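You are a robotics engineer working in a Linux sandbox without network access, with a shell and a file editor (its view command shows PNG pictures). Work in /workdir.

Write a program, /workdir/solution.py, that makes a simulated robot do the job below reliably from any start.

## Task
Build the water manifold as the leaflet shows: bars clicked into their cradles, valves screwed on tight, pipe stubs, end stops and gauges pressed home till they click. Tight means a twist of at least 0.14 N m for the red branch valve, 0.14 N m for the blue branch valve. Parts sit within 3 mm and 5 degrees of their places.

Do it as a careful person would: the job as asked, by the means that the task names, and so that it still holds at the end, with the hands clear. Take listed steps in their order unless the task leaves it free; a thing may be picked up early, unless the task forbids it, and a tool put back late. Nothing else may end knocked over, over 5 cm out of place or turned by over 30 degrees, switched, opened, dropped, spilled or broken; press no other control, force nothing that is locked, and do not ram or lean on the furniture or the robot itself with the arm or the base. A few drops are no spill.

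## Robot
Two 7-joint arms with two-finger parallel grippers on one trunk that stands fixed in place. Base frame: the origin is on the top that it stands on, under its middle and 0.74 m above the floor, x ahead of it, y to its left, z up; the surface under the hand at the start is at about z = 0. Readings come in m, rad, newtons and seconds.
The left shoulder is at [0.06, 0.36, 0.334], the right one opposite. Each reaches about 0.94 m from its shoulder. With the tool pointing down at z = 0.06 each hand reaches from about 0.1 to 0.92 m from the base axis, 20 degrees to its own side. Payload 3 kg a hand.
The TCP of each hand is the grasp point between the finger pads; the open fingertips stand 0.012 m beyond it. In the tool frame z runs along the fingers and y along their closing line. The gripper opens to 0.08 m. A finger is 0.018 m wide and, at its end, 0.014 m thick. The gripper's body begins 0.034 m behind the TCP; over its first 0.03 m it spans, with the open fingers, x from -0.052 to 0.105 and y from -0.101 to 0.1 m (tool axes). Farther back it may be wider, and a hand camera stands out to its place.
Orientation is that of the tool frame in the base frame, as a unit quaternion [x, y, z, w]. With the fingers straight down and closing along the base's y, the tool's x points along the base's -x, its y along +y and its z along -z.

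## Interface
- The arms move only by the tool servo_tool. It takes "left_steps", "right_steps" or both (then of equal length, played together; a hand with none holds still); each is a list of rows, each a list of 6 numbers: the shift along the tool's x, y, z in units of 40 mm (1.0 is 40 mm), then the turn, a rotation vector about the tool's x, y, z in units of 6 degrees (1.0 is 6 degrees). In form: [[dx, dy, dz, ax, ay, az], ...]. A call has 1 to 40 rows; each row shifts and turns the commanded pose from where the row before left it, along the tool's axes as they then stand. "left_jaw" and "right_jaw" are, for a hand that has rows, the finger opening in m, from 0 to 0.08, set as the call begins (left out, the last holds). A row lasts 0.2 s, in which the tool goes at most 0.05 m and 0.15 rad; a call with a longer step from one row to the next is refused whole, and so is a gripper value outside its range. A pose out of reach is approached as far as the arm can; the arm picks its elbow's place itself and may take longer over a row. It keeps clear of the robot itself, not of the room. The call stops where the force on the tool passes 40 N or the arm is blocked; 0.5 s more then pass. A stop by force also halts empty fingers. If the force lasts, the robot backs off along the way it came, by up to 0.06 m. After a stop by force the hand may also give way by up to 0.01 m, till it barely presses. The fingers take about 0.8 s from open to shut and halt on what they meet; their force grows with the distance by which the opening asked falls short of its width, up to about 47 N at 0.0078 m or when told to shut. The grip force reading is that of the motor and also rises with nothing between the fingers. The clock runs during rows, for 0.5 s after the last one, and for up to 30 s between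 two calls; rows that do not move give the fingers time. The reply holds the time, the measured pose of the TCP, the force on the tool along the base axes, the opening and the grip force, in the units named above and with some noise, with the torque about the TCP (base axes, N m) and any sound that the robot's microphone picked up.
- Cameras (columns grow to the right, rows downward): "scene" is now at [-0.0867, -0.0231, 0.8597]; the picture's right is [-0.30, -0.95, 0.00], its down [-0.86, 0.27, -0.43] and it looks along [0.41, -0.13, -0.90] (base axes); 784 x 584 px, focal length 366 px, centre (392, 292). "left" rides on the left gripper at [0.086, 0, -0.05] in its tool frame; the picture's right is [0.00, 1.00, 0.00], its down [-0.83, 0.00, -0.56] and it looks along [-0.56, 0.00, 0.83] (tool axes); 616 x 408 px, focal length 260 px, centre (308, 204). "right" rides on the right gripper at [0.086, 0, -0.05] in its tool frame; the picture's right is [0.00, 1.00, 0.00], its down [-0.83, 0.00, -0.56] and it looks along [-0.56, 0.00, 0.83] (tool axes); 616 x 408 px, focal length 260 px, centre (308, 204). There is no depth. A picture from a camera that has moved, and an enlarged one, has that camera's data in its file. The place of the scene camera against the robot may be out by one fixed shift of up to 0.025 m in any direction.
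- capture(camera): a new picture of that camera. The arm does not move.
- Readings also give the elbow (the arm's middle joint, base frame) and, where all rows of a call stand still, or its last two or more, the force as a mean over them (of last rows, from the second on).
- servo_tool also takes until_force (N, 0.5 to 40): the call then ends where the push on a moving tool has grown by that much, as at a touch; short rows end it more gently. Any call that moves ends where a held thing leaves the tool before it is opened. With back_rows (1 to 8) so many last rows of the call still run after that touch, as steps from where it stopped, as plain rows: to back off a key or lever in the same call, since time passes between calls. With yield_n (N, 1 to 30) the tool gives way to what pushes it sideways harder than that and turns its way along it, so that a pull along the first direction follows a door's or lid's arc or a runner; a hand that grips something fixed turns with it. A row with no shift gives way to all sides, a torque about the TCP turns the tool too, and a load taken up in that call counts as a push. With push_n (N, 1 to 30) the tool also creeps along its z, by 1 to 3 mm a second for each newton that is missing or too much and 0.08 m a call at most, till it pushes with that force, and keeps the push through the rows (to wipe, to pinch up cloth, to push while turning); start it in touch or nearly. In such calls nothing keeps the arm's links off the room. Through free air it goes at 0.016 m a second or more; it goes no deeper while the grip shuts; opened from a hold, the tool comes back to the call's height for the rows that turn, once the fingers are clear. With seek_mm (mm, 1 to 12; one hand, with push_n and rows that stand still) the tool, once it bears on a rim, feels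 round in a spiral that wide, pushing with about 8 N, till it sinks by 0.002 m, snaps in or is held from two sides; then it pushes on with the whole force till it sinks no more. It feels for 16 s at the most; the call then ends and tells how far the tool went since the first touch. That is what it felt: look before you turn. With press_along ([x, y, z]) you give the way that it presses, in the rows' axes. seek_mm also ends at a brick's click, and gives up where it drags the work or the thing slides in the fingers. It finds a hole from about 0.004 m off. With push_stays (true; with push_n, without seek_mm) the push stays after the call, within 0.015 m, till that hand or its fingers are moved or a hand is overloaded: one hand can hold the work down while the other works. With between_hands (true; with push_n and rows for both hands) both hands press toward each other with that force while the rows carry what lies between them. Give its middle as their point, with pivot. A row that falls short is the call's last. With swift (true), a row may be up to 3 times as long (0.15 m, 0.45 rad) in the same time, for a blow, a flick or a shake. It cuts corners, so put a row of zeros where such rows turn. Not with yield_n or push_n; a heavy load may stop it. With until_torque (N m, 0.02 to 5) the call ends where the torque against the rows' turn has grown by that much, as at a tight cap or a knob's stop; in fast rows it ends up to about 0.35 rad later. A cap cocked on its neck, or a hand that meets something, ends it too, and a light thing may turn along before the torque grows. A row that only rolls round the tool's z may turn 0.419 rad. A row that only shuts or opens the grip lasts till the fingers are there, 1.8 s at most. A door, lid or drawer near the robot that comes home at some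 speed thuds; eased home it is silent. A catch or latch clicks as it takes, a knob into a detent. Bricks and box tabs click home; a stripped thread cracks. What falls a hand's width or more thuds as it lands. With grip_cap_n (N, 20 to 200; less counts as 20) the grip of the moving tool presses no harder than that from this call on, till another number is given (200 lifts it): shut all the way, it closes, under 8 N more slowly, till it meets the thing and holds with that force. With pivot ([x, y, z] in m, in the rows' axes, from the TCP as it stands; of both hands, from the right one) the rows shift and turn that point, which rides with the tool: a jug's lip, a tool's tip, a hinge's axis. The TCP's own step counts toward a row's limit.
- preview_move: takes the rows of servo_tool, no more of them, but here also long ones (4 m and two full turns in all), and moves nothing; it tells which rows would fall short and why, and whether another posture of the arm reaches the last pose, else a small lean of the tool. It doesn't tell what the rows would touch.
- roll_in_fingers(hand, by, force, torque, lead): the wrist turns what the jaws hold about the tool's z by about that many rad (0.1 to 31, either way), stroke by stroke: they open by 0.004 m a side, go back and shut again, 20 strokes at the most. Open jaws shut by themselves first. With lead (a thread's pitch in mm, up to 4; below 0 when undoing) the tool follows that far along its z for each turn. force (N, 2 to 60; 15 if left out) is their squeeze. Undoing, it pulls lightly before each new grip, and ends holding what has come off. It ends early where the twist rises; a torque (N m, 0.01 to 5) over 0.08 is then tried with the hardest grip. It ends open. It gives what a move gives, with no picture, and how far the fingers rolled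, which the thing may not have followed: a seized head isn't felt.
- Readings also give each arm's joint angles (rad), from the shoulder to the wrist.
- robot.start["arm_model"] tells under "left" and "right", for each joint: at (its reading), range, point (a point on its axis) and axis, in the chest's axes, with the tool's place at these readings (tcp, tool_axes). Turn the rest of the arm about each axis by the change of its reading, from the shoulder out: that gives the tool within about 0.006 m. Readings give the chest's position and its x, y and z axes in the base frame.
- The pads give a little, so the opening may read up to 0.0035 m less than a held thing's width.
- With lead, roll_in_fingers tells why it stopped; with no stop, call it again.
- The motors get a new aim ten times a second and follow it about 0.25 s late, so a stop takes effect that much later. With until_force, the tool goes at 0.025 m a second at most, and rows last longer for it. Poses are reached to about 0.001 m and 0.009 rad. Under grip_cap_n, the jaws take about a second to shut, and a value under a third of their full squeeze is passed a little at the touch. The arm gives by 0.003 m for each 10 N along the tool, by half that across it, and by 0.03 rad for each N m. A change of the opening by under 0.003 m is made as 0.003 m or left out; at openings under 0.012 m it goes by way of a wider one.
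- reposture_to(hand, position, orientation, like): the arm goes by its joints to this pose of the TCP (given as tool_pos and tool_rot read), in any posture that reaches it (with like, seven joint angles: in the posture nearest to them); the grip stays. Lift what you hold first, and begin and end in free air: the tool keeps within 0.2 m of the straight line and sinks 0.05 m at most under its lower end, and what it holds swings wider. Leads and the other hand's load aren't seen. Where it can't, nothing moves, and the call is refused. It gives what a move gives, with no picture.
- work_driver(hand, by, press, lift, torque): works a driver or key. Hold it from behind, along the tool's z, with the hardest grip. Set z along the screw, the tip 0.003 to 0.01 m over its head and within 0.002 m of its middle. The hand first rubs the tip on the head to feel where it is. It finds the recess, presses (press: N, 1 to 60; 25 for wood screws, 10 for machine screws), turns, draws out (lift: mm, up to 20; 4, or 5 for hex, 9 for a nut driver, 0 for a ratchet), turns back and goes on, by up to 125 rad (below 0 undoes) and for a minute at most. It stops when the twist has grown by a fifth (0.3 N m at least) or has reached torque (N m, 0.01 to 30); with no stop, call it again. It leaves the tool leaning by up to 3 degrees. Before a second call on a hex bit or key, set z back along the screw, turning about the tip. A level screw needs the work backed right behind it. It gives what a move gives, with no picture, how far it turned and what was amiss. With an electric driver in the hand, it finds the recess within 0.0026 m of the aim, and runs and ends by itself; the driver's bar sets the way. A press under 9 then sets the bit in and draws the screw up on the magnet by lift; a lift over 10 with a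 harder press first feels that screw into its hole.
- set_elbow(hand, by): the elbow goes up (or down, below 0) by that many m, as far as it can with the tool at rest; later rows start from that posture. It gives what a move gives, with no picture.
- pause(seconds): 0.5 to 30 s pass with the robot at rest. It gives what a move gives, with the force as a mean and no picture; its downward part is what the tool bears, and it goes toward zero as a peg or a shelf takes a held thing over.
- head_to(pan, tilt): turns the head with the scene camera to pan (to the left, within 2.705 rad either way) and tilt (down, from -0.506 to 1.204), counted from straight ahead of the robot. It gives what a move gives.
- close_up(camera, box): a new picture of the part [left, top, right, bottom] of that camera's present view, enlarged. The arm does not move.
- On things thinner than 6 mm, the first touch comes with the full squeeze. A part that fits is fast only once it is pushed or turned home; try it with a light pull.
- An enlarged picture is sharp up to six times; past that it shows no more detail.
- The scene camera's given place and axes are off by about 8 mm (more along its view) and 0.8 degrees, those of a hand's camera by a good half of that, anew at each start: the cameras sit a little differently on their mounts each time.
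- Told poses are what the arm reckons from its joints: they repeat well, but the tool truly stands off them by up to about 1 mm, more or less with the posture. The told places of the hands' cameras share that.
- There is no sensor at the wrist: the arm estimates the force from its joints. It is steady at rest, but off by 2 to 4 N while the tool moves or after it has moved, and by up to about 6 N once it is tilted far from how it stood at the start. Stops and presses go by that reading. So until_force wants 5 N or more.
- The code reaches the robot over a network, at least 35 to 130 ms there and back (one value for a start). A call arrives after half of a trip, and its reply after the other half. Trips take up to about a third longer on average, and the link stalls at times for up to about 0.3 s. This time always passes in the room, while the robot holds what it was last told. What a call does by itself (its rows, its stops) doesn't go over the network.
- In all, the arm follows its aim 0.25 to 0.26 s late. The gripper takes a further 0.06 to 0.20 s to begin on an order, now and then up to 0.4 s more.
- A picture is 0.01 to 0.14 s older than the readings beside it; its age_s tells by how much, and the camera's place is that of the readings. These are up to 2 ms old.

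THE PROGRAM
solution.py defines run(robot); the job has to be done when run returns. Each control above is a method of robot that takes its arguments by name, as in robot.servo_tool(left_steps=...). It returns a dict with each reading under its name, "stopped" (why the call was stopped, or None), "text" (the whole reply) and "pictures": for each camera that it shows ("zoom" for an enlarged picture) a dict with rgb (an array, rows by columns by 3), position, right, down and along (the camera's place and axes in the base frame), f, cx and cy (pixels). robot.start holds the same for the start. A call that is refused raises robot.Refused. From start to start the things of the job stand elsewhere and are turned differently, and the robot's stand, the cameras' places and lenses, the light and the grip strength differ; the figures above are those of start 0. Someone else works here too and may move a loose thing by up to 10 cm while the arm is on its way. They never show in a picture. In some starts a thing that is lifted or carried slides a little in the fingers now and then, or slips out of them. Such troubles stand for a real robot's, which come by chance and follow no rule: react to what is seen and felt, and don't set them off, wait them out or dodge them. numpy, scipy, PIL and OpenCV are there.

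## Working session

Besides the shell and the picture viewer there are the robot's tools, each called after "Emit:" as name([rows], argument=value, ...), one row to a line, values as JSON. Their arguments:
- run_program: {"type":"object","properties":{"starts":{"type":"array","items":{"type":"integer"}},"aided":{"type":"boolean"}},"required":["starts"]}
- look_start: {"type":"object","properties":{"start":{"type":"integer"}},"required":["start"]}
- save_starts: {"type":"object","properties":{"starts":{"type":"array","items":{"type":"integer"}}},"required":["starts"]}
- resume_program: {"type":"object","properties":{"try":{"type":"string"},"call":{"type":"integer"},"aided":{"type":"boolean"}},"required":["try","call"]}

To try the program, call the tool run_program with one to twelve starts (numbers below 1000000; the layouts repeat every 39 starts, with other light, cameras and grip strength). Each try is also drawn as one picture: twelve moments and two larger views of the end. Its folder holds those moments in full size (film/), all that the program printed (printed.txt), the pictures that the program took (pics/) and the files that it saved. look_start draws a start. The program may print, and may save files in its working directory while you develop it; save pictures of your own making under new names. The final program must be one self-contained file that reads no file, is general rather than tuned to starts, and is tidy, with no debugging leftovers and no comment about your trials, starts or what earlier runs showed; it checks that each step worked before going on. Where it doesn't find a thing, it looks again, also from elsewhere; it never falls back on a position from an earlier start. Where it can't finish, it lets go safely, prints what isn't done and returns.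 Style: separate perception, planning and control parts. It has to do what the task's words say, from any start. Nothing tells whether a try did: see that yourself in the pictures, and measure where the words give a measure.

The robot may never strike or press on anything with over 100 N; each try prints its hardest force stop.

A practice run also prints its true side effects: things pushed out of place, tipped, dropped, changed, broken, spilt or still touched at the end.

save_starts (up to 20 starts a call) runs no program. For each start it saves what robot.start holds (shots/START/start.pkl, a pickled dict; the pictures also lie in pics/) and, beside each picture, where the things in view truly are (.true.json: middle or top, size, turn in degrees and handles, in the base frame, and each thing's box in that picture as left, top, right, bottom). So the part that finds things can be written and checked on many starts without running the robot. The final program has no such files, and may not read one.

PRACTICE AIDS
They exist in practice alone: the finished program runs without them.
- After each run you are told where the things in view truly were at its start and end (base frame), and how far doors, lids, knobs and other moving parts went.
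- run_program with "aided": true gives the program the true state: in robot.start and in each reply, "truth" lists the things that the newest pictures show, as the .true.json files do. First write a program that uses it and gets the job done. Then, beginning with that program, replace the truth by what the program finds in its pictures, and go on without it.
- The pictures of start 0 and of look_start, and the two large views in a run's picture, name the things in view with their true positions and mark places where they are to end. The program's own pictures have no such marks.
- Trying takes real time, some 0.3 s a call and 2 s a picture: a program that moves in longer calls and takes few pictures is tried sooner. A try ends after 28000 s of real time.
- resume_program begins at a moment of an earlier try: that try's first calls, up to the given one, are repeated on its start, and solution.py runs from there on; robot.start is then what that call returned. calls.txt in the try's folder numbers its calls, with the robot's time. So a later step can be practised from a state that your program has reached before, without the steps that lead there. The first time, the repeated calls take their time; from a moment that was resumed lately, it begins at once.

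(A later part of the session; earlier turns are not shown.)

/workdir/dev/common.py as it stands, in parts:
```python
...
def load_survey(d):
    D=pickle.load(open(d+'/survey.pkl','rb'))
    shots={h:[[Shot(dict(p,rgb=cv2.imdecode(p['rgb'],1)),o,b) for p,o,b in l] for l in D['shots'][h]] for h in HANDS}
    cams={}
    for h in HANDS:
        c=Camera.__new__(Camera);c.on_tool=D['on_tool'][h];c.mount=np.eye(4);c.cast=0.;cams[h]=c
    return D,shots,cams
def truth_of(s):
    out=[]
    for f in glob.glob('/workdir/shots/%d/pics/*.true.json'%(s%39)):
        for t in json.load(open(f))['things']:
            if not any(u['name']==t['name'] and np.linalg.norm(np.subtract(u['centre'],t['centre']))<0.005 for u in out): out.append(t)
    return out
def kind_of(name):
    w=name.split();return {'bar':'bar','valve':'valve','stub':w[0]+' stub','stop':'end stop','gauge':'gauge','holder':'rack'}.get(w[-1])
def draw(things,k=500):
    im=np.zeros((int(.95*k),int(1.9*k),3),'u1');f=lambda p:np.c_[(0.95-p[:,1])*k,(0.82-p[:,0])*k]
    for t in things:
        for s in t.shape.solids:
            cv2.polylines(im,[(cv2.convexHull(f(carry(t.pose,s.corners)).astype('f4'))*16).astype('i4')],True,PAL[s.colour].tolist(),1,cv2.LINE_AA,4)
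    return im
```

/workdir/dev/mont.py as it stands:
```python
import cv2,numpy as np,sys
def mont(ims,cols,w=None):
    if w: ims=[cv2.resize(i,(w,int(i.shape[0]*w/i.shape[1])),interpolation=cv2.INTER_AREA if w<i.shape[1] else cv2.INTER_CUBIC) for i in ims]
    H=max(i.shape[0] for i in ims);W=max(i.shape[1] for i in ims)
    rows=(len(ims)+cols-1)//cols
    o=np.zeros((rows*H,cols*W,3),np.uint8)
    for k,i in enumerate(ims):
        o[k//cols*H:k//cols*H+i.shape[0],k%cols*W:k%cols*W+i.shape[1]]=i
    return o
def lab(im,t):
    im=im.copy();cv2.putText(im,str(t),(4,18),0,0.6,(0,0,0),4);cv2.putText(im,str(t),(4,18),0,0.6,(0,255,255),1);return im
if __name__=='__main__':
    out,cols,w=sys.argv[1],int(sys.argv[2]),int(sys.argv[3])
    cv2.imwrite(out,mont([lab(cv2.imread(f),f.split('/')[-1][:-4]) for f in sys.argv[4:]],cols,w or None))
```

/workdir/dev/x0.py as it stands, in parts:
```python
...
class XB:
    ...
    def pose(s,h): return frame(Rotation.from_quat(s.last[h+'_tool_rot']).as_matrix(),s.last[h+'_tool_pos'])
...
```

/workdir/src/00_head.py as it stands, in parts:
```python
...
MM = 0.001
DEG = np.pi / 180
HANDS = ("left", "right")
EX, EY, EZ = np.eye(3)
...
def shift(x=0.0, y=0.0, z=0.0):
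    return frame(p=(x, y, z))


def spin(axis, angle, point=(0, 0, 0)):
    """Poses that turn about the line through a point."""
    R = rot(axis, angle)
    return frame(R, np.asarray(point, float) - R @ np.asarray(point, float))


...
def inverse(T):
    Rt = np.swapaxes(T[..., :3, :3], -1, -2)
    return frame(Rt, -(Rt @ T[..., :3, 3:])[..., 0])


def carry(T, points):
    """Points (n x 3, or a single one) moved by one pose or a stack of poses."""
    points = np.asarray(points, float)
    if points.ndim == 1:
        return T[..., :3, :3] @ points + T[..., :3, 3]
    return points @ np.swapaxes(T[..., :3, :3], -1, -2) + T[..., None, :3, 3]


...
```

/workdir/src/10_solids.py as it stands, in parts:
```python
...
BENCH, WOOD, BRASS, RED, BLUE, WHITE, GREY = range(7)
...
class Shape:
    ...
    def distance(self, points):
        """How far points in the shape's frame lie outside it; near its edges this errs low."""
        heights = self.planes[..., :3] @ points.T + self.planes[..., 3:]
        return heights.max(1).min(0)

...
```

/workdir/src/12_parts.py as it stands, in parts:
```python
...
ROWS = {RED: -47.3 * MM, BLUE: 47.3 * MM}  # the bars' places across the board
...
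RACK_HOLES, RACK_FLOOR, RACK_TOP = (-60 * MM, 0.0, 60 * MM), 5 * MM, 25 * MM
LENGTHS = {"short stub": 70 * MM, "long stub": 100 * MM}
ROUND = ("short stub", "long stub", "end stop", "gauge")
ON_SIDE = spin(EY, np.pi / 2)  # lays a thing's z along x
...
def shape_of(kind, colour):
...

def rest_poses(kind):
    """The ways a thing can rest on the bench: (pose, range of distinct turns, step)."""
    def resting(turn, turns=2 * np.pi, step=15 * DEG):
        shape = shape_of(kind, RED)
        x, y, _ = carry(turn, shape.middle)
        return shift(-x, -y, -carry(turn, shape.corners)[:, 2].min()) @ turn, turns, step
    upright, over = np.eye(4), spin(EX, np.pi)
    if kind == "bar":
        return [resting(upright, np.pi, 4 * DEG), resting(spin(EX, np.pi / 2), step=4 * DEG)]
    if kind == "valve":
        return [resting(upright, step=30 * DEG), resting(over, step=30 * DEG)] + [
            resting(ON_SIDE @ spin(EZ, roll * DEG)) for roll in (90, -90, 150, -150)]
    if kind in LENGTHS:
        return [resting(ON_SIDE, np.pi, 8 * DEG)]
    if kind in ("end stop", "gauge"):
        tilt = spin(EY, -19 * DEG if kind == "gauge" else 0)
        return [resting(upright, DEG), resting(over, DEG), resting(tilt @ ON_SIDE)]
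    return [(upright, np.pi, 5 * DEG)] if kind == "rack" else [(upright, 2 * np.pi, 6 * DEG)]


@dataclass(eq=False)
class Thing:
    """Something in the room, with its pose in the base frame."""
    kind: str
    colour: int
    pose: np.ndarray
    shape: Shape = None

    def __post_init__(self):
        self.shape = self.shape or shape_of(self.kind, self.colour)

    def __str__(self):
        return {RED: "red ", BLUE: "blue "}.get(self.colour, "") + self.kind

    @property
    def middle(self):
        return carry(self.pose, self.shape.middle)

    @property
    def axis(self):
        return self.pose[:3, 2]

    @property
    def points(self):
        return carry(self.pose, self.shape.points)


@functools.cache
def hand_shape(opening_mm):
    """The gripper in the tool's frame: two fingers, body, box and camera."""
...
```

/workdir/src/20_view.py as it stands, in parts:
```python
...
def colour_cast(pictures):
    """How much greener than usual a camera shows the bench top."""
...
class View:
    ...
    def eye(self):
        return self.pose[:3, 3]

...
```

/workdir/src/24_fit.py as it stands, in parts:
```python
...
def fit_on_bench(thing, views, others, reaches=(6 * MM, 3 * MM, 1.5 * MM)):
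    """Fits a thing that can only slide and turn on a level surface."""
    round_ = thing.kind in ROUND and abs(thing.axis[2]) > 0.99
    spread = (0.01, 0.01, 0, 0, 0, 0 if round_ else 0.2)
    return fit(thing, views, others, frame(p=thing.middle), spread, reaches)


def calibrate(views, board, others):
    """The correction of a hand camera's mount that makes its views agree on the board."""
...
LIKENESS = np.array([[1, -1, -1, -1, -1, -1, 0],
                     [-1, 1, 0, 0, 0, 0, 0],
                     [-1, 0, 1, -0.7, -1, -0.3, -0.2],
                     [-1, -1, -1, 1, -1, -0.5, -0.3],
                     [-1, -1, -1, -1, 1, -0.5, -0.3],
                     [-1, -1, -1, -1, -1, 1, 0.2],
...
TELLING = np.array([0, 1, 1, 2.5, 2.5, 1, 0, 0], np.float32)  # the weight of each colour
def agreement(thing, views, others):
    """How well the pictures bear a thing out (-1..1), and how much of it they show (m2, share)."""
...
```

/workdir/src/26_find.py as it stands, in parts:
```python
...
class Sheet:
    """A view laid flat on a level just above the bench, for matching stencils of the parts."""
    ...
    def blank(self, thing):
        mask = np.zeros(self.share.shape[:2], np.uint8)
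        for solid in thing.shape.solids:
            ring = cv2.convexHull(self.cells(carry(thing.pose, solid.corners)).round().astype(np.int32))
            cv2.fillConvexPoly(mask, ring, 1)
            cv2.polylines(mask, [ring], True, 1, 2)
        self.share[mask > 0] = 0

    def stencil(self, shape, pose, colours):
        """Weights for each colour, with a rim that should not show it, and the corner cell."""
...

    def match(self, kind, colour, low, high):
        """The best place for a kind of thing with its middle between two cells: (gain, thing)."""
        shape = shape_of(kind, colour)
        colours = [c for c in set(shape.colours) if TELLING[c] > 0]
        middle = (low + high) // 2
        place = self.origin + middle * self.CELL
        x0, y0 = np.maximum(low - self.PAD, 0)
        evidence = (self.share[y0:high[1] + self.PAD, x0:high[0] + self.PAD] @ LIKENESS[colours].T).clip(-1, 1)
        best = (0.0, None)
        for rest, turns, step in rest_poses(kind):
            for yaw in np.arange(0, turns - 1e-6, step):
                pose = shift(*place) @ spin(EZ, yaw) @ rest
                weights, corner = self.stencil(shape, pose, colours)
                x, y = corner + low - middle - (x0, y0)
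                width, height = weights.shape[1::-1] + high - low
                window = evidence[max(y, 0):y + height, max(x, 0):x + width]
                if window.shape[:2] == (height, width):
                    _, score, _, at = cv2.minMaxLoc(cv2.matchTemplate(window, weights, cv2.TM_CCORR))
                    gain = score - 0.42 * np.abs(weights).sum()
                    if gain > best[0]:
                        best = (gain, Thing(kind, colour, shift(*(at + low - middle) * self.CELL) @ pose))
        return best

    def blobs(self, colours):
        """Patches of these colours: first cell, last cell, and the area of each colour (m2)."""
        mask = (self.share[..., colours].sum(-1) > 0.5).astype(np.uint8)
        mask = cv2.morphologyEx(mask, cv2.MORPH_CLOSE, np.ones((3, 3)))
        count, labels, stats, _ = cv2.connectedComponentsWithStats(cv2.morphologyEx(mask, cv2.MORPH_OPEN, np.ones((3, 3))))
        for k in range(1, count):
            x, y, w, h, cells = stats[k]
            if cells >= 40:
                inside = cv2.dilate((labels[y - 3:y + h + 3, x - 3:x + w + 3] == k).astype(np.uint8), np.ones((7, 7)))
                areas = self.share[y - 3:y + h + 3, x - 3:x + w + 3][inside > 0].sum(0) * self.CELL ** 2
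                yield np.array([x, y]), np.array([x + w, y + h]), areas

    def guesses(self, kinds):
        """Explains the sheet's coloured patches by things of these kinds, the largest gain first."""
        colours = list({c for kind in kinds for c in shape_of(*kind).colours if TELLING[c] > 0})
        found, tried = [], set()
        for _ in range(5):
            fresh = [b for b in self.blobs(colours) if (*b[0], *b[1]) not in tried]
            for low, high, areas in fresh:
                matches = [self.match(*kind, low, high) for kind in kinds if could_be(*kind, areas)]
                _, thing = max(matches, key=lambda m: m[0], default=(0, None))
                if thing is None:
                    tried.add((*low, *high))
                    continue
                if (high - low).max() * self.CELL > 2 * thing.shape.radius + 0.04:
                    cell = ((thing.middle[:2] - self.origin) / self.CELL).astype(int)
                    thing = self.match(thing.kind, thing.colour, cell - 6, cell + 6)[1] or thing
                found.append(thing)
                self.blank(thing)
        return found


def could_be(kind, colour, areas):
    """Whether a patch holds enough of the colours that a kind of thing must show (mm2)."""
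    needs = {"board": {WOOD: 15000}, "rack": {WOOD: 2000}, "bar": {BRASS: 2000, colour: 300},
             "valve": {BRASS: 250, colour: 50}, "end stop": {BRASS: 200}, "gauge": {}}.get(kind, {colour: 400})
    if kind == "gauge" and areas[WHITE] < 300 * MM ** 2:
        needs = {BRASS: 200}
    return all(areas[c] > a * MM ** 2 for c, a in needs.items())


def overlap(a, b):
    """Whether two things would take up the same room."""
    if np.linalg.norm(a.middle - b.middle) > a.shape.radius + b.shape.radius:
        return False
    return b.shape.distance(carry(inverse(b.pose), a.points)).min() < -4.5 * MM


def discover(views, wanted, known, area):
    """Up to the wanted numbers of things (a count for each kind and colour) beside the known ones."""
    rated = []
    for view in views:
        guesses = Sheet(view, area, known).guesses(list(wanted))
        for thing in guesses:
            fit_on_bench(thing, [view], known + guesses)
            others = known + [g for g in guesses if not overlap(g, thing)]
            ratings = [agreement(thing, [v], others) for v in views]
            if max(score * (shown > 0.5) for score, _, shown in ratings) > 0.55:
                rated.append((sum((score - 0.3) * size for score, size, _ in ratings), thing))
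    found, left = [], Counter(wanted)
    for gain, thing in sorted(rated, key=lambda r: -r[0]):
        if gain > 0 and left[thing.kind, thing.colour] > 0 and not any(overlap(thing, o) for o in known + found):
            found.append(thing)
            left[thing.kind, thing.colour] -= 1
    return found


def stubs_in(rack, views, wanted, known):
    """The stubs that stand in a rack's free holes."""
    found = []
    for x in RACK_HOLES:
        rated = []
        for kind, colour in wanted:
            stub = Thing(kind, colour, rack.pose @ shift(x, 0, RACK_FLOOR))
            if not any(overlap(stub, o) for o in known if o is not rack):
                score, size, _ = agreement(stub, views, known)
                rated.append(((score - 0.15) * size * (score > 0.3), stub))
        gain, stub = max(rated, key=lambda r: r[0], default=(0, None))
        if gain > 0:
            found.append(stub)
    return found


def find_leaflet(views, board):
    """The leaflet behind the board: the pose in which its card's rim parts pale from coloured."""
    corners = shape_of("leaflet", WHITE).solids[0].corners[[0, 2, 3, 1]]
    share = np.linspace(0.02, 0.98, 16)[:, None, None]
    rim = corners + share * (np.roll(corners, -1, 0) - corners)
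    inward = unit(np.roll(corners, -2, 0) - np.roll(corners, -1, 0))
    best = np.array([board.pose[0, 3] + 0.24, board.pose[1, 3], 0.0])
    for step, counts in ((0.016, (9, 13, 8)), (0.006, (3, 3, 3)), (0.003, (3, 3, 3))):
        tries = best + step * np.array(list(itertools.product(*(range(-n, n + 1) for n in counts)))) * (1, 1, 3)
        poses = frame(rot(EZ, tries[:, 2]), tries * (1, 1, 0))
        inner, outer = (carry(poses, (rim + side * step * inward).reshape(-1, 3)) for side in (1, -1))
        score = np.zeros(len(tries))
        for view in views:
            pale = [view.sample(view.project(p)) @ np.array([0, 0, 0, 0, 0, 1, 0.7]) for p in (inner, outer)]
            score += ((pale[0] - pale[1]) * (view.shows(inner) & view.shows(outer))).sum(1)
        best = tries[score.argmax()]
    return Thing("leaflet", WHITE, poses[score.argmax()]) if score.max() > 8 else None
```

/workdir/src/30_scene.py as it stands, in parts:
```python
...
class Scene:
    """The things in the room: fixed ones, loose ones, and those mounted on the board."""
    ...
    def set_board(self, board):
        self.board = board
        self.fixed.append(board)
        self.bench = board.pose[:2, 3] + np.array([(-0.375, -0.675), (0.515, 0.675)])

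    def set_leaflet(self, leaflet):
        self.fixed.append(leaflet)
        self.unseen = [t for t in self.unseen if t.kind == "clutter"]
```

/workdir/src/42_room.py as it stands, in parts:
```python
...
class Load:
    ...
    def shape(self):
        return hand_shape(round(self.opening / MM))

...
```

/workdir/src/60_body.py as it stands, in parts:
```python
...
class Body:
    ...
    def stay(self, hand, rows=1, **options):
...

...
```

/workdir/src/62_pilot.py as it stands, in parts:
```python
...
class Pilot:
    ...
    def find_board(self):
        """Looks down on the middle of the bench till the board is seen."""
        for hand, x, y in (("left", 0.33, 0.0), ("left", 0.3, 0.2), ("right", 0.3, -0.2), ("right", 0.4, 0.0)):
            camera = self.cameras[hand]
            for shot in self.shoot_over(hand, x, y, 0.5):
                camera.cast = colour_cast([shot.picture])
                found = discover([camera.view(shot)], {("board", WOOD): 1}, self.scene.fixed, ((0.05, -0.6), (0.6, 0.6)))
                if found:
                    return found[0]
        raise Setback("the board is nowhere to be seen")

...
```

View /workdir/v/a.png

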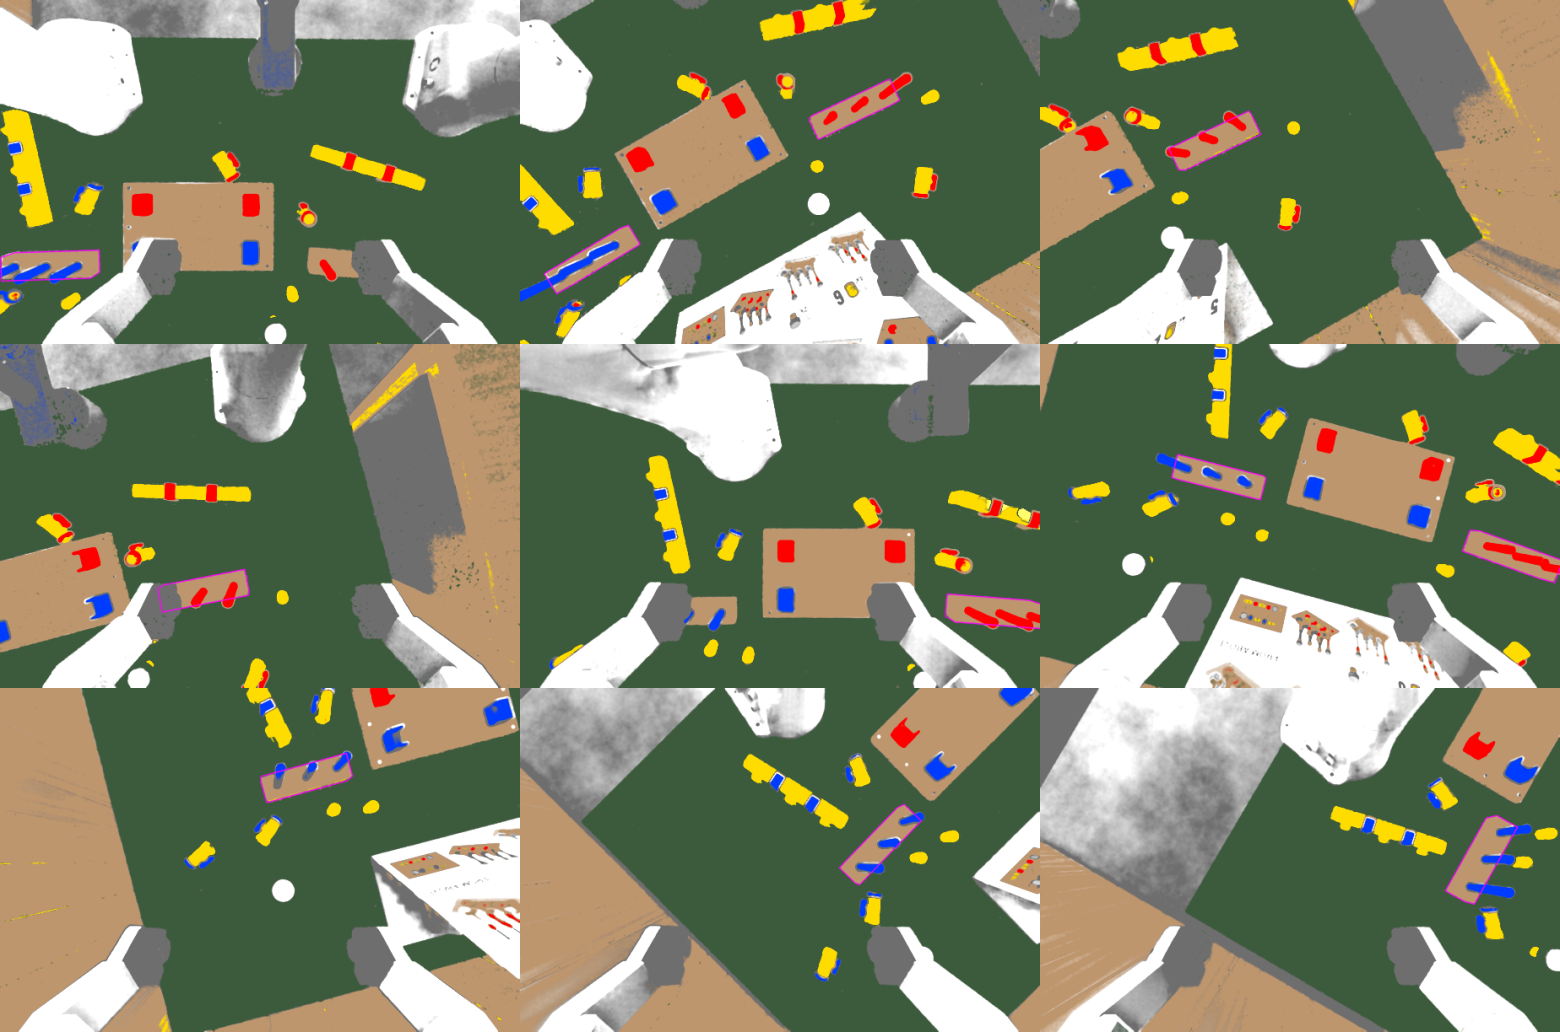

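```bash
cd /workdir && python3 - <<'E'
s=open('src/26_find.py').read()
a=s.index('def overlap(a, b):');b=s.index('def find_leaflet')
s=s[:a]+'''def overlap(a, b):
    """Whether two things would take up the same room; a stub may stand in a rack."""
    if np.linalg.norm(a.middle - b.middle) > a.shape.radius + b.shape.radius:
        return False
    if "rack" in (a.kind, b.kind) and (a.racked or b.racked):
        return False
    return b.shape.distance(carry(inverse(b.pose), a.points)).min() < -4.5 * MM


def merit(thing, views, others, least):
    """How much of the pictures a thing explains; 0 unless one of them bears it out this well."""
    ratings = [agreement(thing, [view], others) for view in views]
    if max(score * (shown > 0.3) for score, _, shown in ratings) < least:
        return 0.0
    return sum((score - 0.2) * size for score, size, _ in ratings)


def choose(rated, known):
    """The best of some rated things that have room beside each other and the known ones."""
    found = []
    for gain, thing in sorted(rated, key=lambda r: -r[0]):
        if gain > 0 and not any(overlap(thing, o) for o in known + found):
            found.append(thing)
    return found


def discover(views, kinds, known, area, former=()):
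    """The things of some kinds (with their colours) beside the known ones; former ones may stay."""
    rated = []
    for thing in former:
        fit_on_bench(thing, views, known + list(former))
        rated.append((1.03 * merit(thing, views, known + list(former), 0.25), thing))
    for view in views:
        guesses = Sheet(view, area, known).guesses(kinds)
        for thing in guesses:
            fit_on_bench(thing, [view], known + guesses)
            rated.append((merit(thing, views, known + [g for g in guesses if not overlap(g, thing)], 0.55), thing))
    return choose(rated, known)


def stubs_in(rack, views, known, former):
    """The stubs that stand in a rack's holes, besides the known ones."""
    rated = []
    for x, kind, colour in itertools.product(RACK_HOLES, LENGTHS, ROWS):
        stub = Thing(kind, colour, rack.pose @ shift(x, 0, RACK_FLOOR))
        familiar = any((f.kind, f.colour) == (kind, colour) and overlap(f, stub) for f in former)
        others = known + [f for f in former if not overlap(f, stub)]
        rated.append(((1 + 0.1 * familiar) * merit(stub, views, others, 0.25 if familiar else 0.5), stub))
    return choose(rated, known)


'''+s[b:]
open('src/26_find.py','w').write(s)
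s=open('src/12_parts.py').read()
s=s.replace('''        return [resting(ON_SIDE, np.pi, 8 * DEG)]''','''        return [resting(ON_SIDE, np.pi, 8 * DEG), resting(upright, DEG)]''')
s=s.replace('''    @property
    def points(self):
        return carry(self.pose, self.shape.points)
''','''    @property
    def points(self):
        return carry(self.pose, self.shape.points)

    @property
    def racked(self):
        return self.kind in LENGTHS and self.axis[2] > 0.9 and self.pose[2, 3] > RACK_FLOOR / 2
''')
s=s.replace('''ROUND = (''','''PARTS = Counter({("end stop", BRASS): 4, ("gauge", WHITE): 2, **{
    (kind, colour): count for colour in ROWS for kind, count in
    (("bar", 1), ("valve", 3), ("short stub", 2), ("long stub", 1))}})
ROUND = (''')
open('src/12_parts.py','w').write(s)
s=open('src/30_scene.py').read()
s+='''
    def update(self, views, middle=None, reach=None):
        """Brings the loose things, or those round one place, up to date with new pictures."""
        area = self.bench if middle is None else np.clip(middle[:2] + np.array([[-reach], [reach]]), *self.bench)
        former = [t for t in self.loose if ((t.middle[:2] > area[0]) & (t.middle[:2] < area[1])).all()
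                  and agreement(t, views, self.things)[2] > 0.3]
        self.loose = [t for t in self.loose if t not in former]
        racks, stubs = [t for t in former if t.kind == "rack"], [t for t in former if t.racked]
        margin = np.clip(area + [[-0.12], [0.12]], *self.bench)
        self.loose += discover(views, [("rack", WOOD)], self.things + stubs, margin, racks)
        for rack in [t for t in self.loose if t.kind == "rack"]:
            self.loose += stubs_in(rack, views, self.things, stubs)
        self.loose += discover(views, list(PARTS), self.things, margin, [t for t in former if t not in racks + stubs])

    def missing(self):
        return PARTS - Counter((t.kind, t.colour) for t in self.things)
'''
open('src/30_scene.py','w').write(s)
s=open('src/62_pilot.py').read()
s=s.replace('{("board", WOOD): 1}','[("board", WOOD)]')
open('src/62_pilot.py','w').write(s)
E
cat > dev/t_find.py <<'E'
from common import *
def build(d):
    D,shots,cams=load_survey(d)
    sc=Scene([(0.06,.36,0),(0.06,-.36,0)]);W=[];N=[]
    for h in HANDS:
        c=cams[h];wide,near=shots[h];c.cast=colour_cast([x.picture for x in wide+near])
        vs=[c.view(x) for x in near+wide];board=Thing('board',WOOD,D['board'].copy())
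        c.mount=calibrate(vs,board,sc.fixed);W+=vs[len(near):];N+=vs[:len(near)]
    sc.set_board(board);sc.set_leaflet(find_leaflet(W,board))
    return sc,W,N,D
def check(sc,s):
    for t in truth_of(s):
        kind=kind_of(t['name'])
        d,b=min([(np.linalg.norm(k.middle-t['centre']),k) for k in sc.loose if k.kind==kind]or[(9,None)],key=lambda a:a[0])
        if d>0.006 or abs(np.degrees(np.arccos(b.axis[2].clip(-1,1)))-t['tilt'])>15: print('   BAD',t['name'],t['centre'],t['tilt'],round(d,3))
if __name__=='__main__':
  ims=[]
  for d in sys.argv[1:]:
    s=int(d.split('start')[1]);t0=time.time();sc,W,N,D=build(d);t1=time.time()
    sc.update(W)
    extra=Counter((t.kind,t.colour) for t in sc.loose)-PARTS-Counter({('rack',WOOD):2})
    print(s,len(sc.loose),'t',round(t1-t0,1),round(time.time()-t1,1),'missing',dict(sc.missing()),'extra',dict(extra),[round(agreement(p,W,sc.things)[0],2) for p in sc.loose])
    check(sc,s);ims.append(lab(draw(sc.things,400),s))
    pickle.dump([(t.kind,t.colour,t.pose) for t in sc.things],open('/workdir/v/scene%d.pkl'%s,'wb'))
  cv2.imwrite('/workdir/v/m.png',mont(ims,2))
E
python3 dev/t_find.py runs/024_start?
```

```text
0 78 t 3.2 20.1 missing {} extra {('rack', 1): 9, ('long stub', 4): 8, ('short stub', 4): 4, ('long stub', 3): 4, ('short stub', 3): 6, ('bar', 4): 4, ('bar', 3): 3, ('valve', 3): 3, ('valve', 4): 7, ('gauge', 5): 5, ('end stop', 2): 3} [np.float64(0.93), np.float64(0.92), np.float64(0.92), np.float64(0.92), np.float64(0.88), np.float64(0.87), np.float64(0.95), np.float64(0.9), np.float64(0.93), np.float64(0.89), np.float64(0.86), np.float64(0.6), np.float64(-0.16), np.float64(0.72), np.float64(-0.81), np.float64(0.55), np.float64(0.11), np.float64(0.77), np.float64(0.53), np.float64(0.54), np.float64(0.64), np.float64(0.62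), np.float64(-0.22), np.float64(0.64), np.float64(0.63), np.float64(0.25), np.float64(0.83), np.float64(0.56), np.float64(0.73), np.float64(0.68), np.float64(0.75), np.float64(0.66), np.float64(0.43), np.float64(0.46), np.float64(0.91), np.float64(0.6), np.float64(0.36), np.float64(0.3), np.float64(0.27), np.float64(0.61), np.float64(0.72), np.float64(0.66), np.float64(0.67), np.float64(0.58), np.float64(0.7), np.float64(0.77), np.float64(0.73), np.float64(0.62), np.float64(0.7), np.float64(0.67), np.float64(0.77), np.float64(0.64), np.float64(0.64), np.float64(0.65), np.float64(0.83), np.float64(0.56), np.float64(0.63), np.float64(0.83), np.float64(0.9), np.float64(0.8), np.float64(0.72), np.float64(0.84), np.float64(0.43), np.float64(0.52), np.float64(0.52), np.float64(0.61), np.float64(0.57), np.float64(0.47), np.float64(0.94), np.float64(0.88), np.float64(0.91), np.float64(0.73), np.float64(0.62), np.float64(0.48), np.float64(0.66), np.float64(0.83), np.float64(0.62), np.float64(0.64)]
   BAD red branch valve [0.259, 0.068, 0.029] 0 0.12
   BAD end stop [0.476, 0.183, 0.013] 0 0.001
   BAD end stop [0.592, 0.208, 0.013] 0 0.003
   BAD end stop [0.498, -0.392, 0.013] 0 0.001
1 74 t 3.1 22.4 missing {} extra {('rack', 1): 9, ('long stub', 4): 4, ('short stub', 4): 8, ('long stub', 3): 7, ('short stub', 3): 4, ('bar', 3): 1, ('bar', 4): 3, ('valve', 4): 10, ('valve', 3): 2, ('gauge', 5): 4} [np.float64(0.9), np.float64(0.89), np.float64(0.89), np.float64(0.88), np.float64(0.86), np.float64(0.92), np.float64(0.95), np.float64(0.87), np.float64(0.8), np.float64(0.91), np.float64(0.86), np.float64(0.68), np.float64(0.66), np.float64(0.63), np.float64(0.62), np.float64(0.65), np.float64(0.68), np.float64(0.52), np.float64(0.33), np.float64(0.52), np.float64(0.37), np.float64(0.35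), np.float64(0.43), np.float64(0.55), np.float64(0.5), np.float64(0.34), np.float64(0.9), np.float64(0.1), np.float64(0.93), np.float64(-0.3), np.float64(0.89), np.float64(-0.19), np.float64(0.84), np.float64(0.67), np.float64(0.75), np.float64(0.69), np.float64(0.63), np.float64(0.54), np.float64(0.56), np.float64(0.6), np.float64(0.71), np.float64(0.69), np.float64(0.61), np.float64(0.6), np.float64(0.66), np.float64(0.49), np.float64(0.68), np.float64(0.79), np.float64(0.8), np.float64(0.23), np.float64(0.66), np.float64(0.77), np.float64(0.76), np.float64(0.42), np.float64(0.56), np.float64(0.61), np.float64(0.69), np.float64(0.58), np.float64(0.68), np.float64(0.88), np.float64(0.79), np.float64(0.23), np.float64(0.57), np.float64(0.89), np.float64(0.89), np.float64(0.87), np.float64(0.49), np.float64(0.78), np.float64(0.66), np.float64(0.99), np.float64(0.98), np.float64(0.62), np.float64(0.69), np.float64(0.49)]
   BAD end stop [0.53, 0.004, 0.013] 0 0.005
   BAD end stop [0.53, 0.146, 0.013] 0 0.002
   BAD end stop [0.436, -0.455, 0.013] 0 0.003
2 70 t 3.6 23.4 missing {} extra {('rack', 1): 9, ('long stub', 3): 10, ('long stub', 4): 4, ('short stub', 4): 2, ('bar', 3): 3, ('bar', 4): 2, ('valve', 3): 5, ('valve', 4): 7, ('gauge', 5): 6} [np.float64(0.97), np.float64(0.95), np.float64(0.96), np.float64(0.95), np.float64(0.9), np.float64(0.88), np.float64(0.9), np.float64(0.89), np.float64(0.87), np.float64(0.87), np.float64(0.81), np.float64(0.75), np.float64(0.45), np.float64(0.67), np.float64(-0.07), np.float64(0.0), np.float64(0.85), np.float64(0.6), np.float64(0.45), np.float64(0.05), np.float64(0.76), np.float64(0.44), np.float64(0.63), np.float64(0.33), np.float64(0.63), np.float64(0.62), np.float64(0.66), np.float64(0.3), np.float64(0.71), np.float64(0.58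), np.float64(0.69), np.float64(0.77), np.float64(0.49), np.float64(0.78), np.float64(0.78), np.float64(0.69), np.float64(0.76), np.float64(0.59), np.float64(0.64), np.float64(0.64), np.float64(0.52), np.float64(0.58), np.float64(0.56), np.float64(0.54), np.float64(0.43), np.float64(0.7), np.float64(0.54), np.float64(0.6), np.float64(0.67), np.float64(0.56), np.float64(0.67), np.float64(0.57), np.float64(0.65), np.float64(0.75), np.float64(0.97), np.float64(0.94), np.float64(0.93), np.float64(0.56), np.float64(0.78), np.float64(0.82), np.float64(0.73), np.float64(0.43), np.float64(0.91), np.float64(0.95), np.float64(0.74), np.float64(0.63), np.float64(0.63), np.float64(0.73), np.float64(0.44), np.float64(0.31)]
   BAD end stop [0.454, 0.154, 0.013] 0 0.001
   BAD end stop [0.477, 0.335, 0.013] 0 0.181
   BAD end stop [0.458, -0.243, 0.013] 0 0.001
3 76 t 3.3 24.5 missing {} extra {('rack', 1): 6, ('long stub', 3): 4, ('short stub', 3): 3, ('long stub', 4): 6, ('bar', 4): 3, ('bar', 3): 3, ('valve', 4): 9, ('valve', 3): 9, ('gauge', 5): 5, ('end stop', 2): 6} [np.float64(0.95), np.float64(0.91), np.float64(0.92), np.float64(0.9), np.float64(0.89), np.float64(0.88), np.float64(0.87), np.float64(0.87), np.float64(0.81), np.float64(0.65), np.float64(0.79), np.float64(0.41), np.float64(0.71), np.float64(0.7), np.float64(0.91), np.float64(0.89), np.float64(0.64), np.float64(0.53), np.float64(0.37), np.float64(0.0), np.float64(-0.32), np.float64(-0.01), np.float64(0.72), np.float64(0.33), np.float64(0.71), np.float64(0.32), np.float64(0.34), np.float64(0.61), np.float64(0.61), np.float64(0.68), np.float64(0.54), np.float64(0.78), np.float64(0.79), np.float64(0.84), np.float64(0.74), np.float64(0.69), np.float64(0.57), np.float64(0.86), np.float64(0.7), np.float64(0.91), np.float64(0.75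), np.float64(0.81), np.float64(0.78), np.float64(0.68), np.float64(0.6), np.float64(0.59), np.float64(0.63), np.float64(0.7), np.float64(0.64), np.float64(0.61), np.float64(0.84), np.float64(0.93), np.float64(0.83), np.float64(0.81), np.float64(0.97), np.float64(0.96), np.float64(0.96), np.float64(0.74), np.float64(0.93), np.float64(0.38), np.float64(0.64), np.float64(0.81), np.float64(0.7), np.float64(0.97), np.float64(0.95), np.float64(0.91), np.float64(0.6), np.float64(0.73), np.float64(0.59), np.float64(0.74), np.float64(0.48), np.float64(0.69), np.float64(0.74), np.float64(0.78), np.float64(0.68), np.float64(0.78)]
   BAD end stop [0.549, 0.063, 0.013] 0 0.001
   BAD end stop [0.477, 0.087, 0.013] 0 0.001
   BAD end stop [0.48, -0.503, 0.013] 0 0.001
4 75 t 3.4 32.7 missing {} extra {('rack', 1): 9, ('long stub', 3): 5, ('long stub', 4): 7, ('bar', 4): 1, ('gauge', 5): 9, ('bar', 3): 1, ('valve', 3): 5, ('valve', 4): 7, ('end stop', 2): 9} [np.float64(0.96), np.float64(0.95), np.float64(0.95), np.float64(0.91), np.float64(0.85), np.float64(0.87), np.float64(0.85), np.float64(0.81), np.float64(0.85), np.float64(0.74), np.float64(0.69), np.float64(0.85), np.float64(0.83), np.float64(0.83), np.float64(0.27), np.float64(0.34), np.float64(0.86), np.float64(0.37), np.float64(0.66), np.float64(-0.06), np.float64(0.11), np.float64(0.13), np.float64(0.08), np.float64(0.14), np.float64(0.66), np.float64(-0.44), np.float64(0.34), np.float64(0.73), np.float64(0.35), np.float64(0.64), np.float64(0.53), np.float64(0.94), np.float64(0.95), np.float64(0.94), np.float64(0.91), np.float64(0.89), np.float64(0.86), np.float64(0.31), np.float64(0.59), np.float64(0.86), np.float64(0.3), np.float64(0.66), np.float64(0.23), np.float64(0.24), np.float64(0.82), np.float64(0.56), np.float64(0.63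), np.float64(0.73), np.float64(0.65), np.float64(0.83), np.float64(0.55), np.float64(0.79), np.float64(0.56), np.float64(0.5), np.float64(0.46), np.float64(0.63), np.float64(0.91), np.float64(0.94), np.float64(0.56), np.float64(0.63), np.float64(0.93), np.float64(0.76), np.float64(0.46), np.float64(0.56), np.float64(0.6), np.float64(0.63), np.float64(0.35), np.float64(0.55), np.float64(0.71), np.float64(0.58), np.float64(0.8), np.float64(0.58), np.float64(0.65), np.float64(0.63), np.float64(0.4)]
   BAD red branch valve [0.302, 0.515, 0.029] 0 0.203
   BAD end stop [0.365, 0.617, 0.013] 0 0.002
   BAD end stop [0.406, 0.685, 0.013] 0 0.002
   BAD end stop [0.389, 0.064, 0.013] 0 0.002
   BAD end stop [0.477, -0.07, 0.013] 0 0.003
5 74 t 3.4 31.9 missing {} extra {('rack', 1): 8, ('long stub', 4): 4, ('short stub', 4): 5, ('short stub', 3): 2, ('long stub', 3): 4, ('bar', 3): 3, ('bar', 4): 1, ('valve', 3): 5, ('valve', 4): 11, ('gauge', 5): 6, ('end stop', 2): 3} [np.float64(0.91), np.float64(0.89), np.float64(0.85), np.float64(0.85), np.float64(0.84), np.float64(0.82), np.float64(0.96), np.float64(0.92), np.float64(0.91), np.float64(0.86), np.float64(0.9), np.float64(0.8), np.float64(0.58), np.float64(0.26), np.float64(0.79), np.float64(0.83), np.float64(0.73), np.float64(0.58), np.float64(0.53), np.float64(0.61), np.float64(0.27), np.float64(0.43), np.float64(0.7), np.float64(0.71), np.float64(0.74), np.float64(0.3), np.float64(0.75), np.float64(0.81), np.float64(0.26), np.float64(0.72), np.float64(0.6), np.float64(0.65), np.float64(0.67), np.float64(0.63), np.float64(0.61), np.float64(0.51), np.float64(0.4), np.float64(0.68), np.float64(0.77), np.float64(0.75), np.float64(0.65), np.float64(0.81), np.float64(0.72), np.float64(0.79), np.float64(0.39), np.float64(0.64),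 np.float64(0.48), np.float64(0.47), np.float64(0.68), np.float64(0.68), np.float64(0.68), np.float64(0.42), np.float64(0.51), np.float64(0.86), np.float64(0.72), np.float64(0.71), np.float64(0.75), np.float64(0.61), np.float64(0.65), np.float64(0.89), np.float64(0.9), np.float64(0.91), np.float64(0.92), np.float64(0.97), np.float64(0.89), np.float64(0.77), np.float64(0.7), np.float64(0.83), np.float64(0.74), np.float64(0.58), np.float64(0.73), np.float64(-0.19), np.float64(0.29), np.float64(0.25)]
   BAD red branch valve [0.285, 0.06, 0.029] 0 0.178
   BAD end stop [0.449, 0.038, 0.013] 0 0.002
   BAD end stop [0.441, 0.303, 0.013] 0 0.002
   BAD cold manifold bar [0.2, -0.49, 0.014] 90 0.009
   BAD end stop [0.463, -0.402, 0.013] 0 0.075
```

View /workdir/v/m.png

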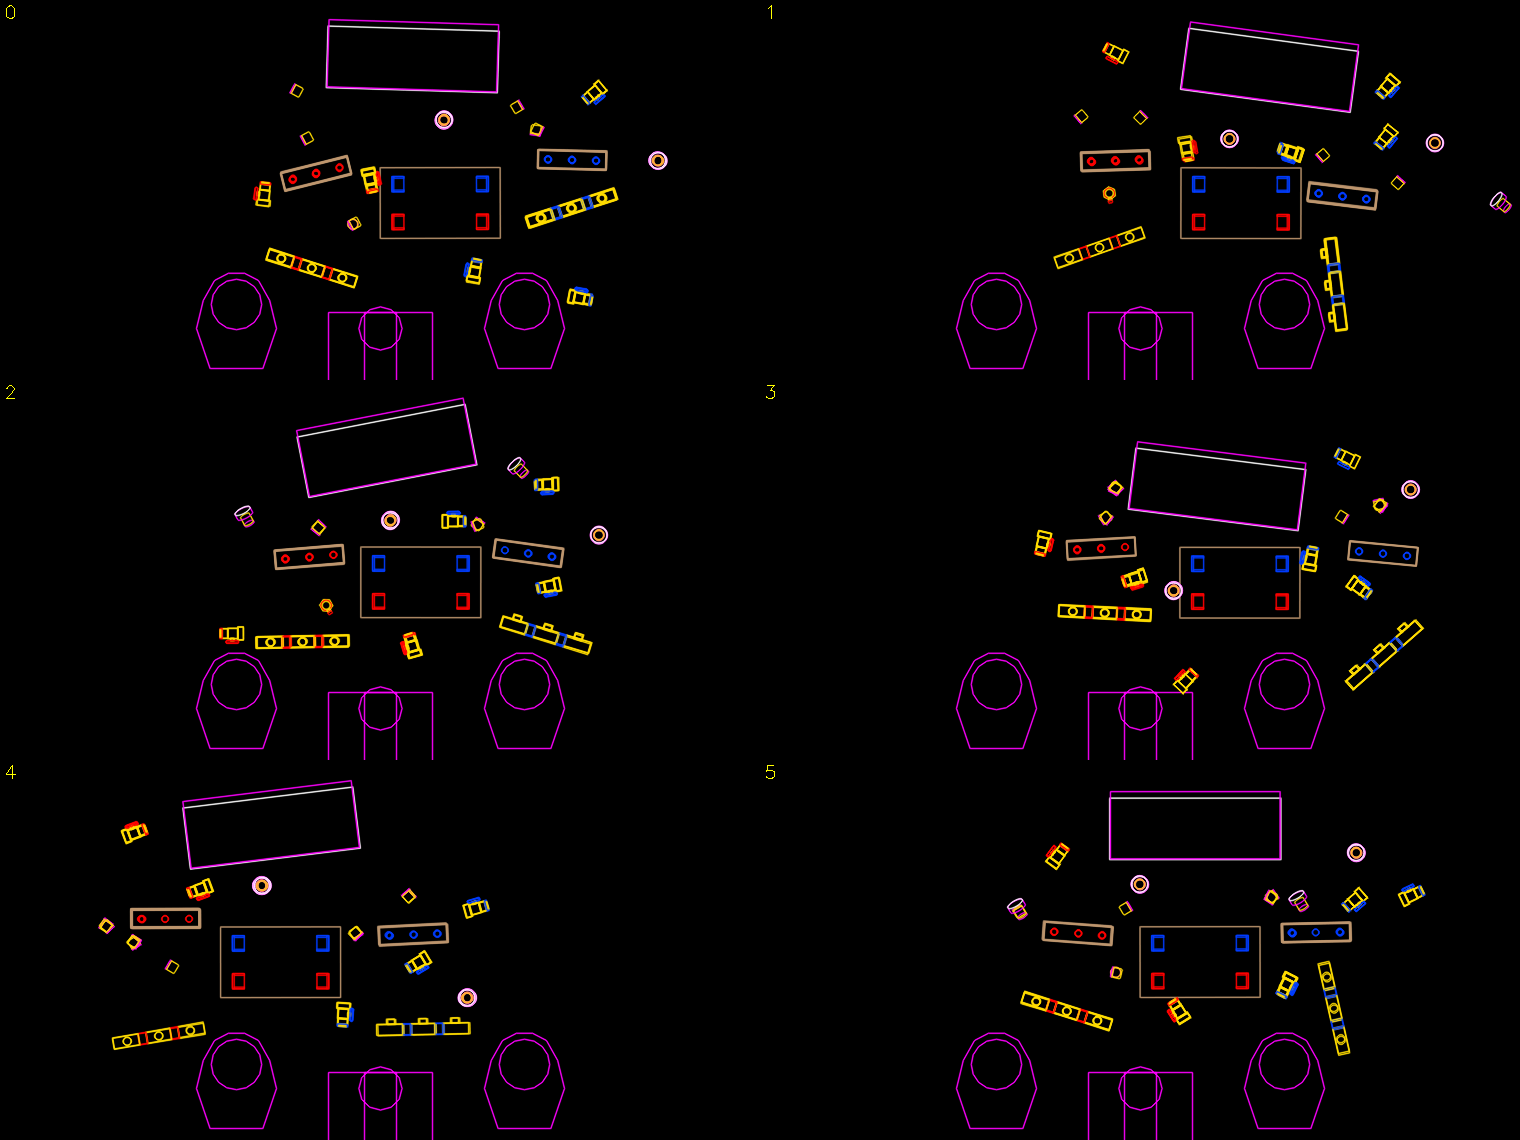

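```bash
cd /workdir && python3 - <<'E'
s=open('src/26_find.py').read()
s=s.replace('''    return b.shape.distance(carry(inverse(b.pose), a.points)).min() < -4.5 * MM
''','''    cores = carry(a.pose, [solid.corners.mean(0) for solid in a.shape.solids])
    return b.shape.distance(carry(inverse(b.pose), np.r_[a.points, cores])).min() < -4.5 * MM
''')
a=s.index('    def match(self');b=s.index('    def blobs(self')
s=s[:a]+'''    def matches(self, kind, colour, rests, low, high):
        """For each way of resting, the best place with the middle between two cells: (gain, thing, rest)."""
        shape = shape_of(kind, colour)
        colours = [c for c in set(shape.colours) if TELLING[c] > 0]
        middle = (low + high) // 2
        place = self.origin + middle * self.CELL
        x0, y0 = np.maximum(low - self.PAD, 0)
        evidence = (self.share[y0:high[1] + self.PAD, x0:high[0] + self.PAD] @ LIKENESS[colours].T).clip(-1, 1)
        found = []
        for rest in rests:
            best = (0.0, None, rest)
            for yaw in np.arange(0, rest.turns - 1e-6, rest.step):
                pose = shift(*place) @ spin(EZ, yaw) @ rest.pose
                weights, corner = self.stencil(shape, pose, colours)
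                x, y = corner + low - middle - (x0, y0)
                width, height = weights.shape[1::-1] + high - low
                window = evidence[max(y, 0):y + height, max(x, 0):x + width]
                if window.shape[:2] == (height, width):
                    _, score, _, at = cv2.minMaxLoc(cv2.matchTemplate(window, weights, cv2.TM_CCORR))
                    gain = score - 0.35 * np.abs(weights).sum()
                    if gain > best[0]:
                        best = (gain, Thing(kind, colour, shift(*(at + low - middle) * self.CELL) @ pose), rest)
            found += [best] * (best[0] > 0)
        return found

'''+s[b:]
a=s.index('    def guesses(self');b=s.index('def could_be')
s=s[:a]+'''    def guesses(self, kinds):
        """Explains the sheet's coloured patches by things of these kinds: lists of rivals, the best first."""
        colours = list({c for kind in kinds for c in shape_of(*kind).colours if TELLING[c] > 0})
        found, tried = [], set()
        for _ in range(5):
            for low, high, areas in [b for b in self.blobs(colours) if (*b[0], *b[1]) not in tried]:
                matches = sorted((m for kind, colour in kinds if could_be(kind, colour, areas)
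                                  for m in self.matches(kind, colour, rest_poses(kind), low, high)), key=lambda m: -m[0])
                if not matches:
                    tried.add((*low, *high))
                    continue
                rivals = []
                for gain, thing, rest in matches[:4]:
                    if (high - low).max() * self.CELL > 2 * thing.shape.radius + 0.04:
                        cell = ((thing.middle[:2] - self.origin) / self.CELL).astype(int)
                        closer = self.matches(thing.kind, thing.colour, [rest], cell - 8, cell + 8)
                        thing = closer[0][1] if closer else thing
                    rivals += [thing] * int(gain > 0.55 * matches[0][0])
                found.append(rivals)
                self.blank(rivals[0])
        return found


'''+s[b:]
s=s.replace('''        for thing in guesses:
            fit_on_bench(thing, [view], known + guesses)
            rated.append((merit(thing, views, known + [g for g in guesses if not overlap(g, thing)], 0.55), thing))
''','''        for thing in itertools.chain(*guesses):
            others = known + [rivals[0] for rivals in guesses if not overlap(rivals[0], thing)]
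            fit_on_bench(thing, [view], others)
            rated.append((merit(thing, views, others, 0.55), thing))
''')
open('src/26_find.py','w').write(s)
s=open('src/12_parts.py').read()
a=s.index('def rest_poses');b=s.index('@dataclass(eq=False)')
s=s[:a]+'''@dataclass
class Rest:
    """A way to rest on the bench, with the range of its distinct turns and a step through them."""
    pose: np.ndarray
    turns: float
    step: float


@functools.cache
def rest_poses(kind):
    def resting(turn, turns=2 * np.pi, step=15 * DEG):
        shape = shape_of(kind, RED)
        x, y, _ = carry(turn, shape.middle)
        return Rest(shift(-x, -y, -carry(turn, shape.corners)[:, 2].min()) @ turn, turns, step)
    upright, over = np.eye(4), spin(EX, np.pi)
    if kind == "bar":
        return [resting(upright, np.pi, 4 * DEG), resting(spin(EX, np.pi / 2), step=4 * DEG)]
    if kind == "valve":
        return [resting(upright, step=30 * DEG), resting(over, step=30 * DEG)] + [
            resting(ON_SIDE @ spin(EZ, roll * DEG)) for roll in (90, -90, 150, -150)]
    if kind in LENGTHS:
        return [resting(ON_SIDE, np.pi, 8 * DEG), resting(upright, DEG)]
    if kind in ("end stop", "gauge"):
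        tilt = spin(EY, -19 * DEG if kind == "gauge" else 0)
        return [resting(upright, DEG), resting(over, DEG), resting(tilt @ ON_SIDE, step=20 * DEG)]
    return [resting(upright, np.pi, 5 * DEG) if kind == "rack" else resting(upright, step=6 * DEG)]


'''+s[b:]
open('src/12_parts.py','w').write(s)
s=open('dev/t_find.py').read()
s=s.replace("[round(agreement(p,W,sc.things)[0],2) for p in sc.loose]","' '.join('%.2f'%agreement(p,W,sc.things)[0] for p in sc.loose)")
open('dev/t_find.py','w').write(s)
E
(python3 dev/t_find.py runs/024_start[012] > v/o1.txt &  python3 dev/t_find.py runs/024_start[345] > v/o2.txt; wait; cat v/o1.txt v/o2.txt)
```

```text
Traceback (most recent call last):
  File "/workdir/dev/t_find.py", line 20, in <module>
    sc.update(W)
    ~~~~~~~~~^^^
  File "/workdir/src/30_scene.py", line 67, in update
    self.loose += discover(views, [("rack", WOOD)], self.things + stubs, margin, racks)
                  ~~~~~~~~^^^^^^^^^^^^^^^^^^^^^^^^^^^^^^^^^^^^^^^^^^^^^^^^^^^^^^^^^^^^^
  File "/workdir/src/26_find.py", line 151, in discover
    guesses = Sheet(view, area, known).guesses(kinds)
  File "/workdir/src/26_find.py", line 91, in guesses
    matches = sorted((m for kind, colour in kinds if could_be(kind, colour, areas)
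  File "/workdir/src/26_find.py", line 92, in <genexpr>
    for m in self.matches(kind, colour, rest_poses(kind), low, high)), key=lambda m: -m[0])
             ~~~~~~~~~~~~^^^^^^^^^^^^^^^^^^^^^^^^^^^^^^^^^^^^^^^^^^^
  File "/workdir/src/26_find.py", line 70, in matches
    found += [best] * (best[0] > 0)
             ~~~~~~~^~~~~~~~~~~~~~~
TypeError: can't multiply sequence by non-int of type 'numpy.bool'
Traceback (most recent call last):
  File "/workdir/dev/t_find.py", line 20, in <module>
    sc.update(W)
    ~~~~~~~~~^^^
  File "/workdir/src/30_scene.py", line 67, in update
    self.loose += discover(views, [("rack", WOOD)], self.things + stubs, margin, racks)
                  ~~~~~~~~^^^^^^^^^^^^^^^^^^^^^^^^^^^^^^^^^^^^^^^^^^^^^^^^^^^^^^^^^^^^^
  File "/workdir/src/26_find.py", line 151, in discover
    guesses = Sheet(view, area, known).guesses(kinds)
  File "/workdir/src/26_find.py", line 91, in guesses
    matches = sorted((m for kind, colour in kinds if could_be(kind, colour, areas)
  File "/workdir/src/26_find.py", line 92, in <genexpr>
    for m in self.matches(kind, colour, rest_poses(kind), low, high)), key=lambda m: -m[0])
             ~~~~~~~~~~~~^^^^^^^^^^^^^^^^^^^^^^^^^^^^^^^^^^^^^^^^^^^
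  File "/workdir/src/26_find.py", line 70, in matches
    found += [best] * (best[0] > 0)
             ~~~~~~~^~~~~~~~~~~~~~~
TypeError: can't multiply sequence by non-int of type 'numpy.bool'
```

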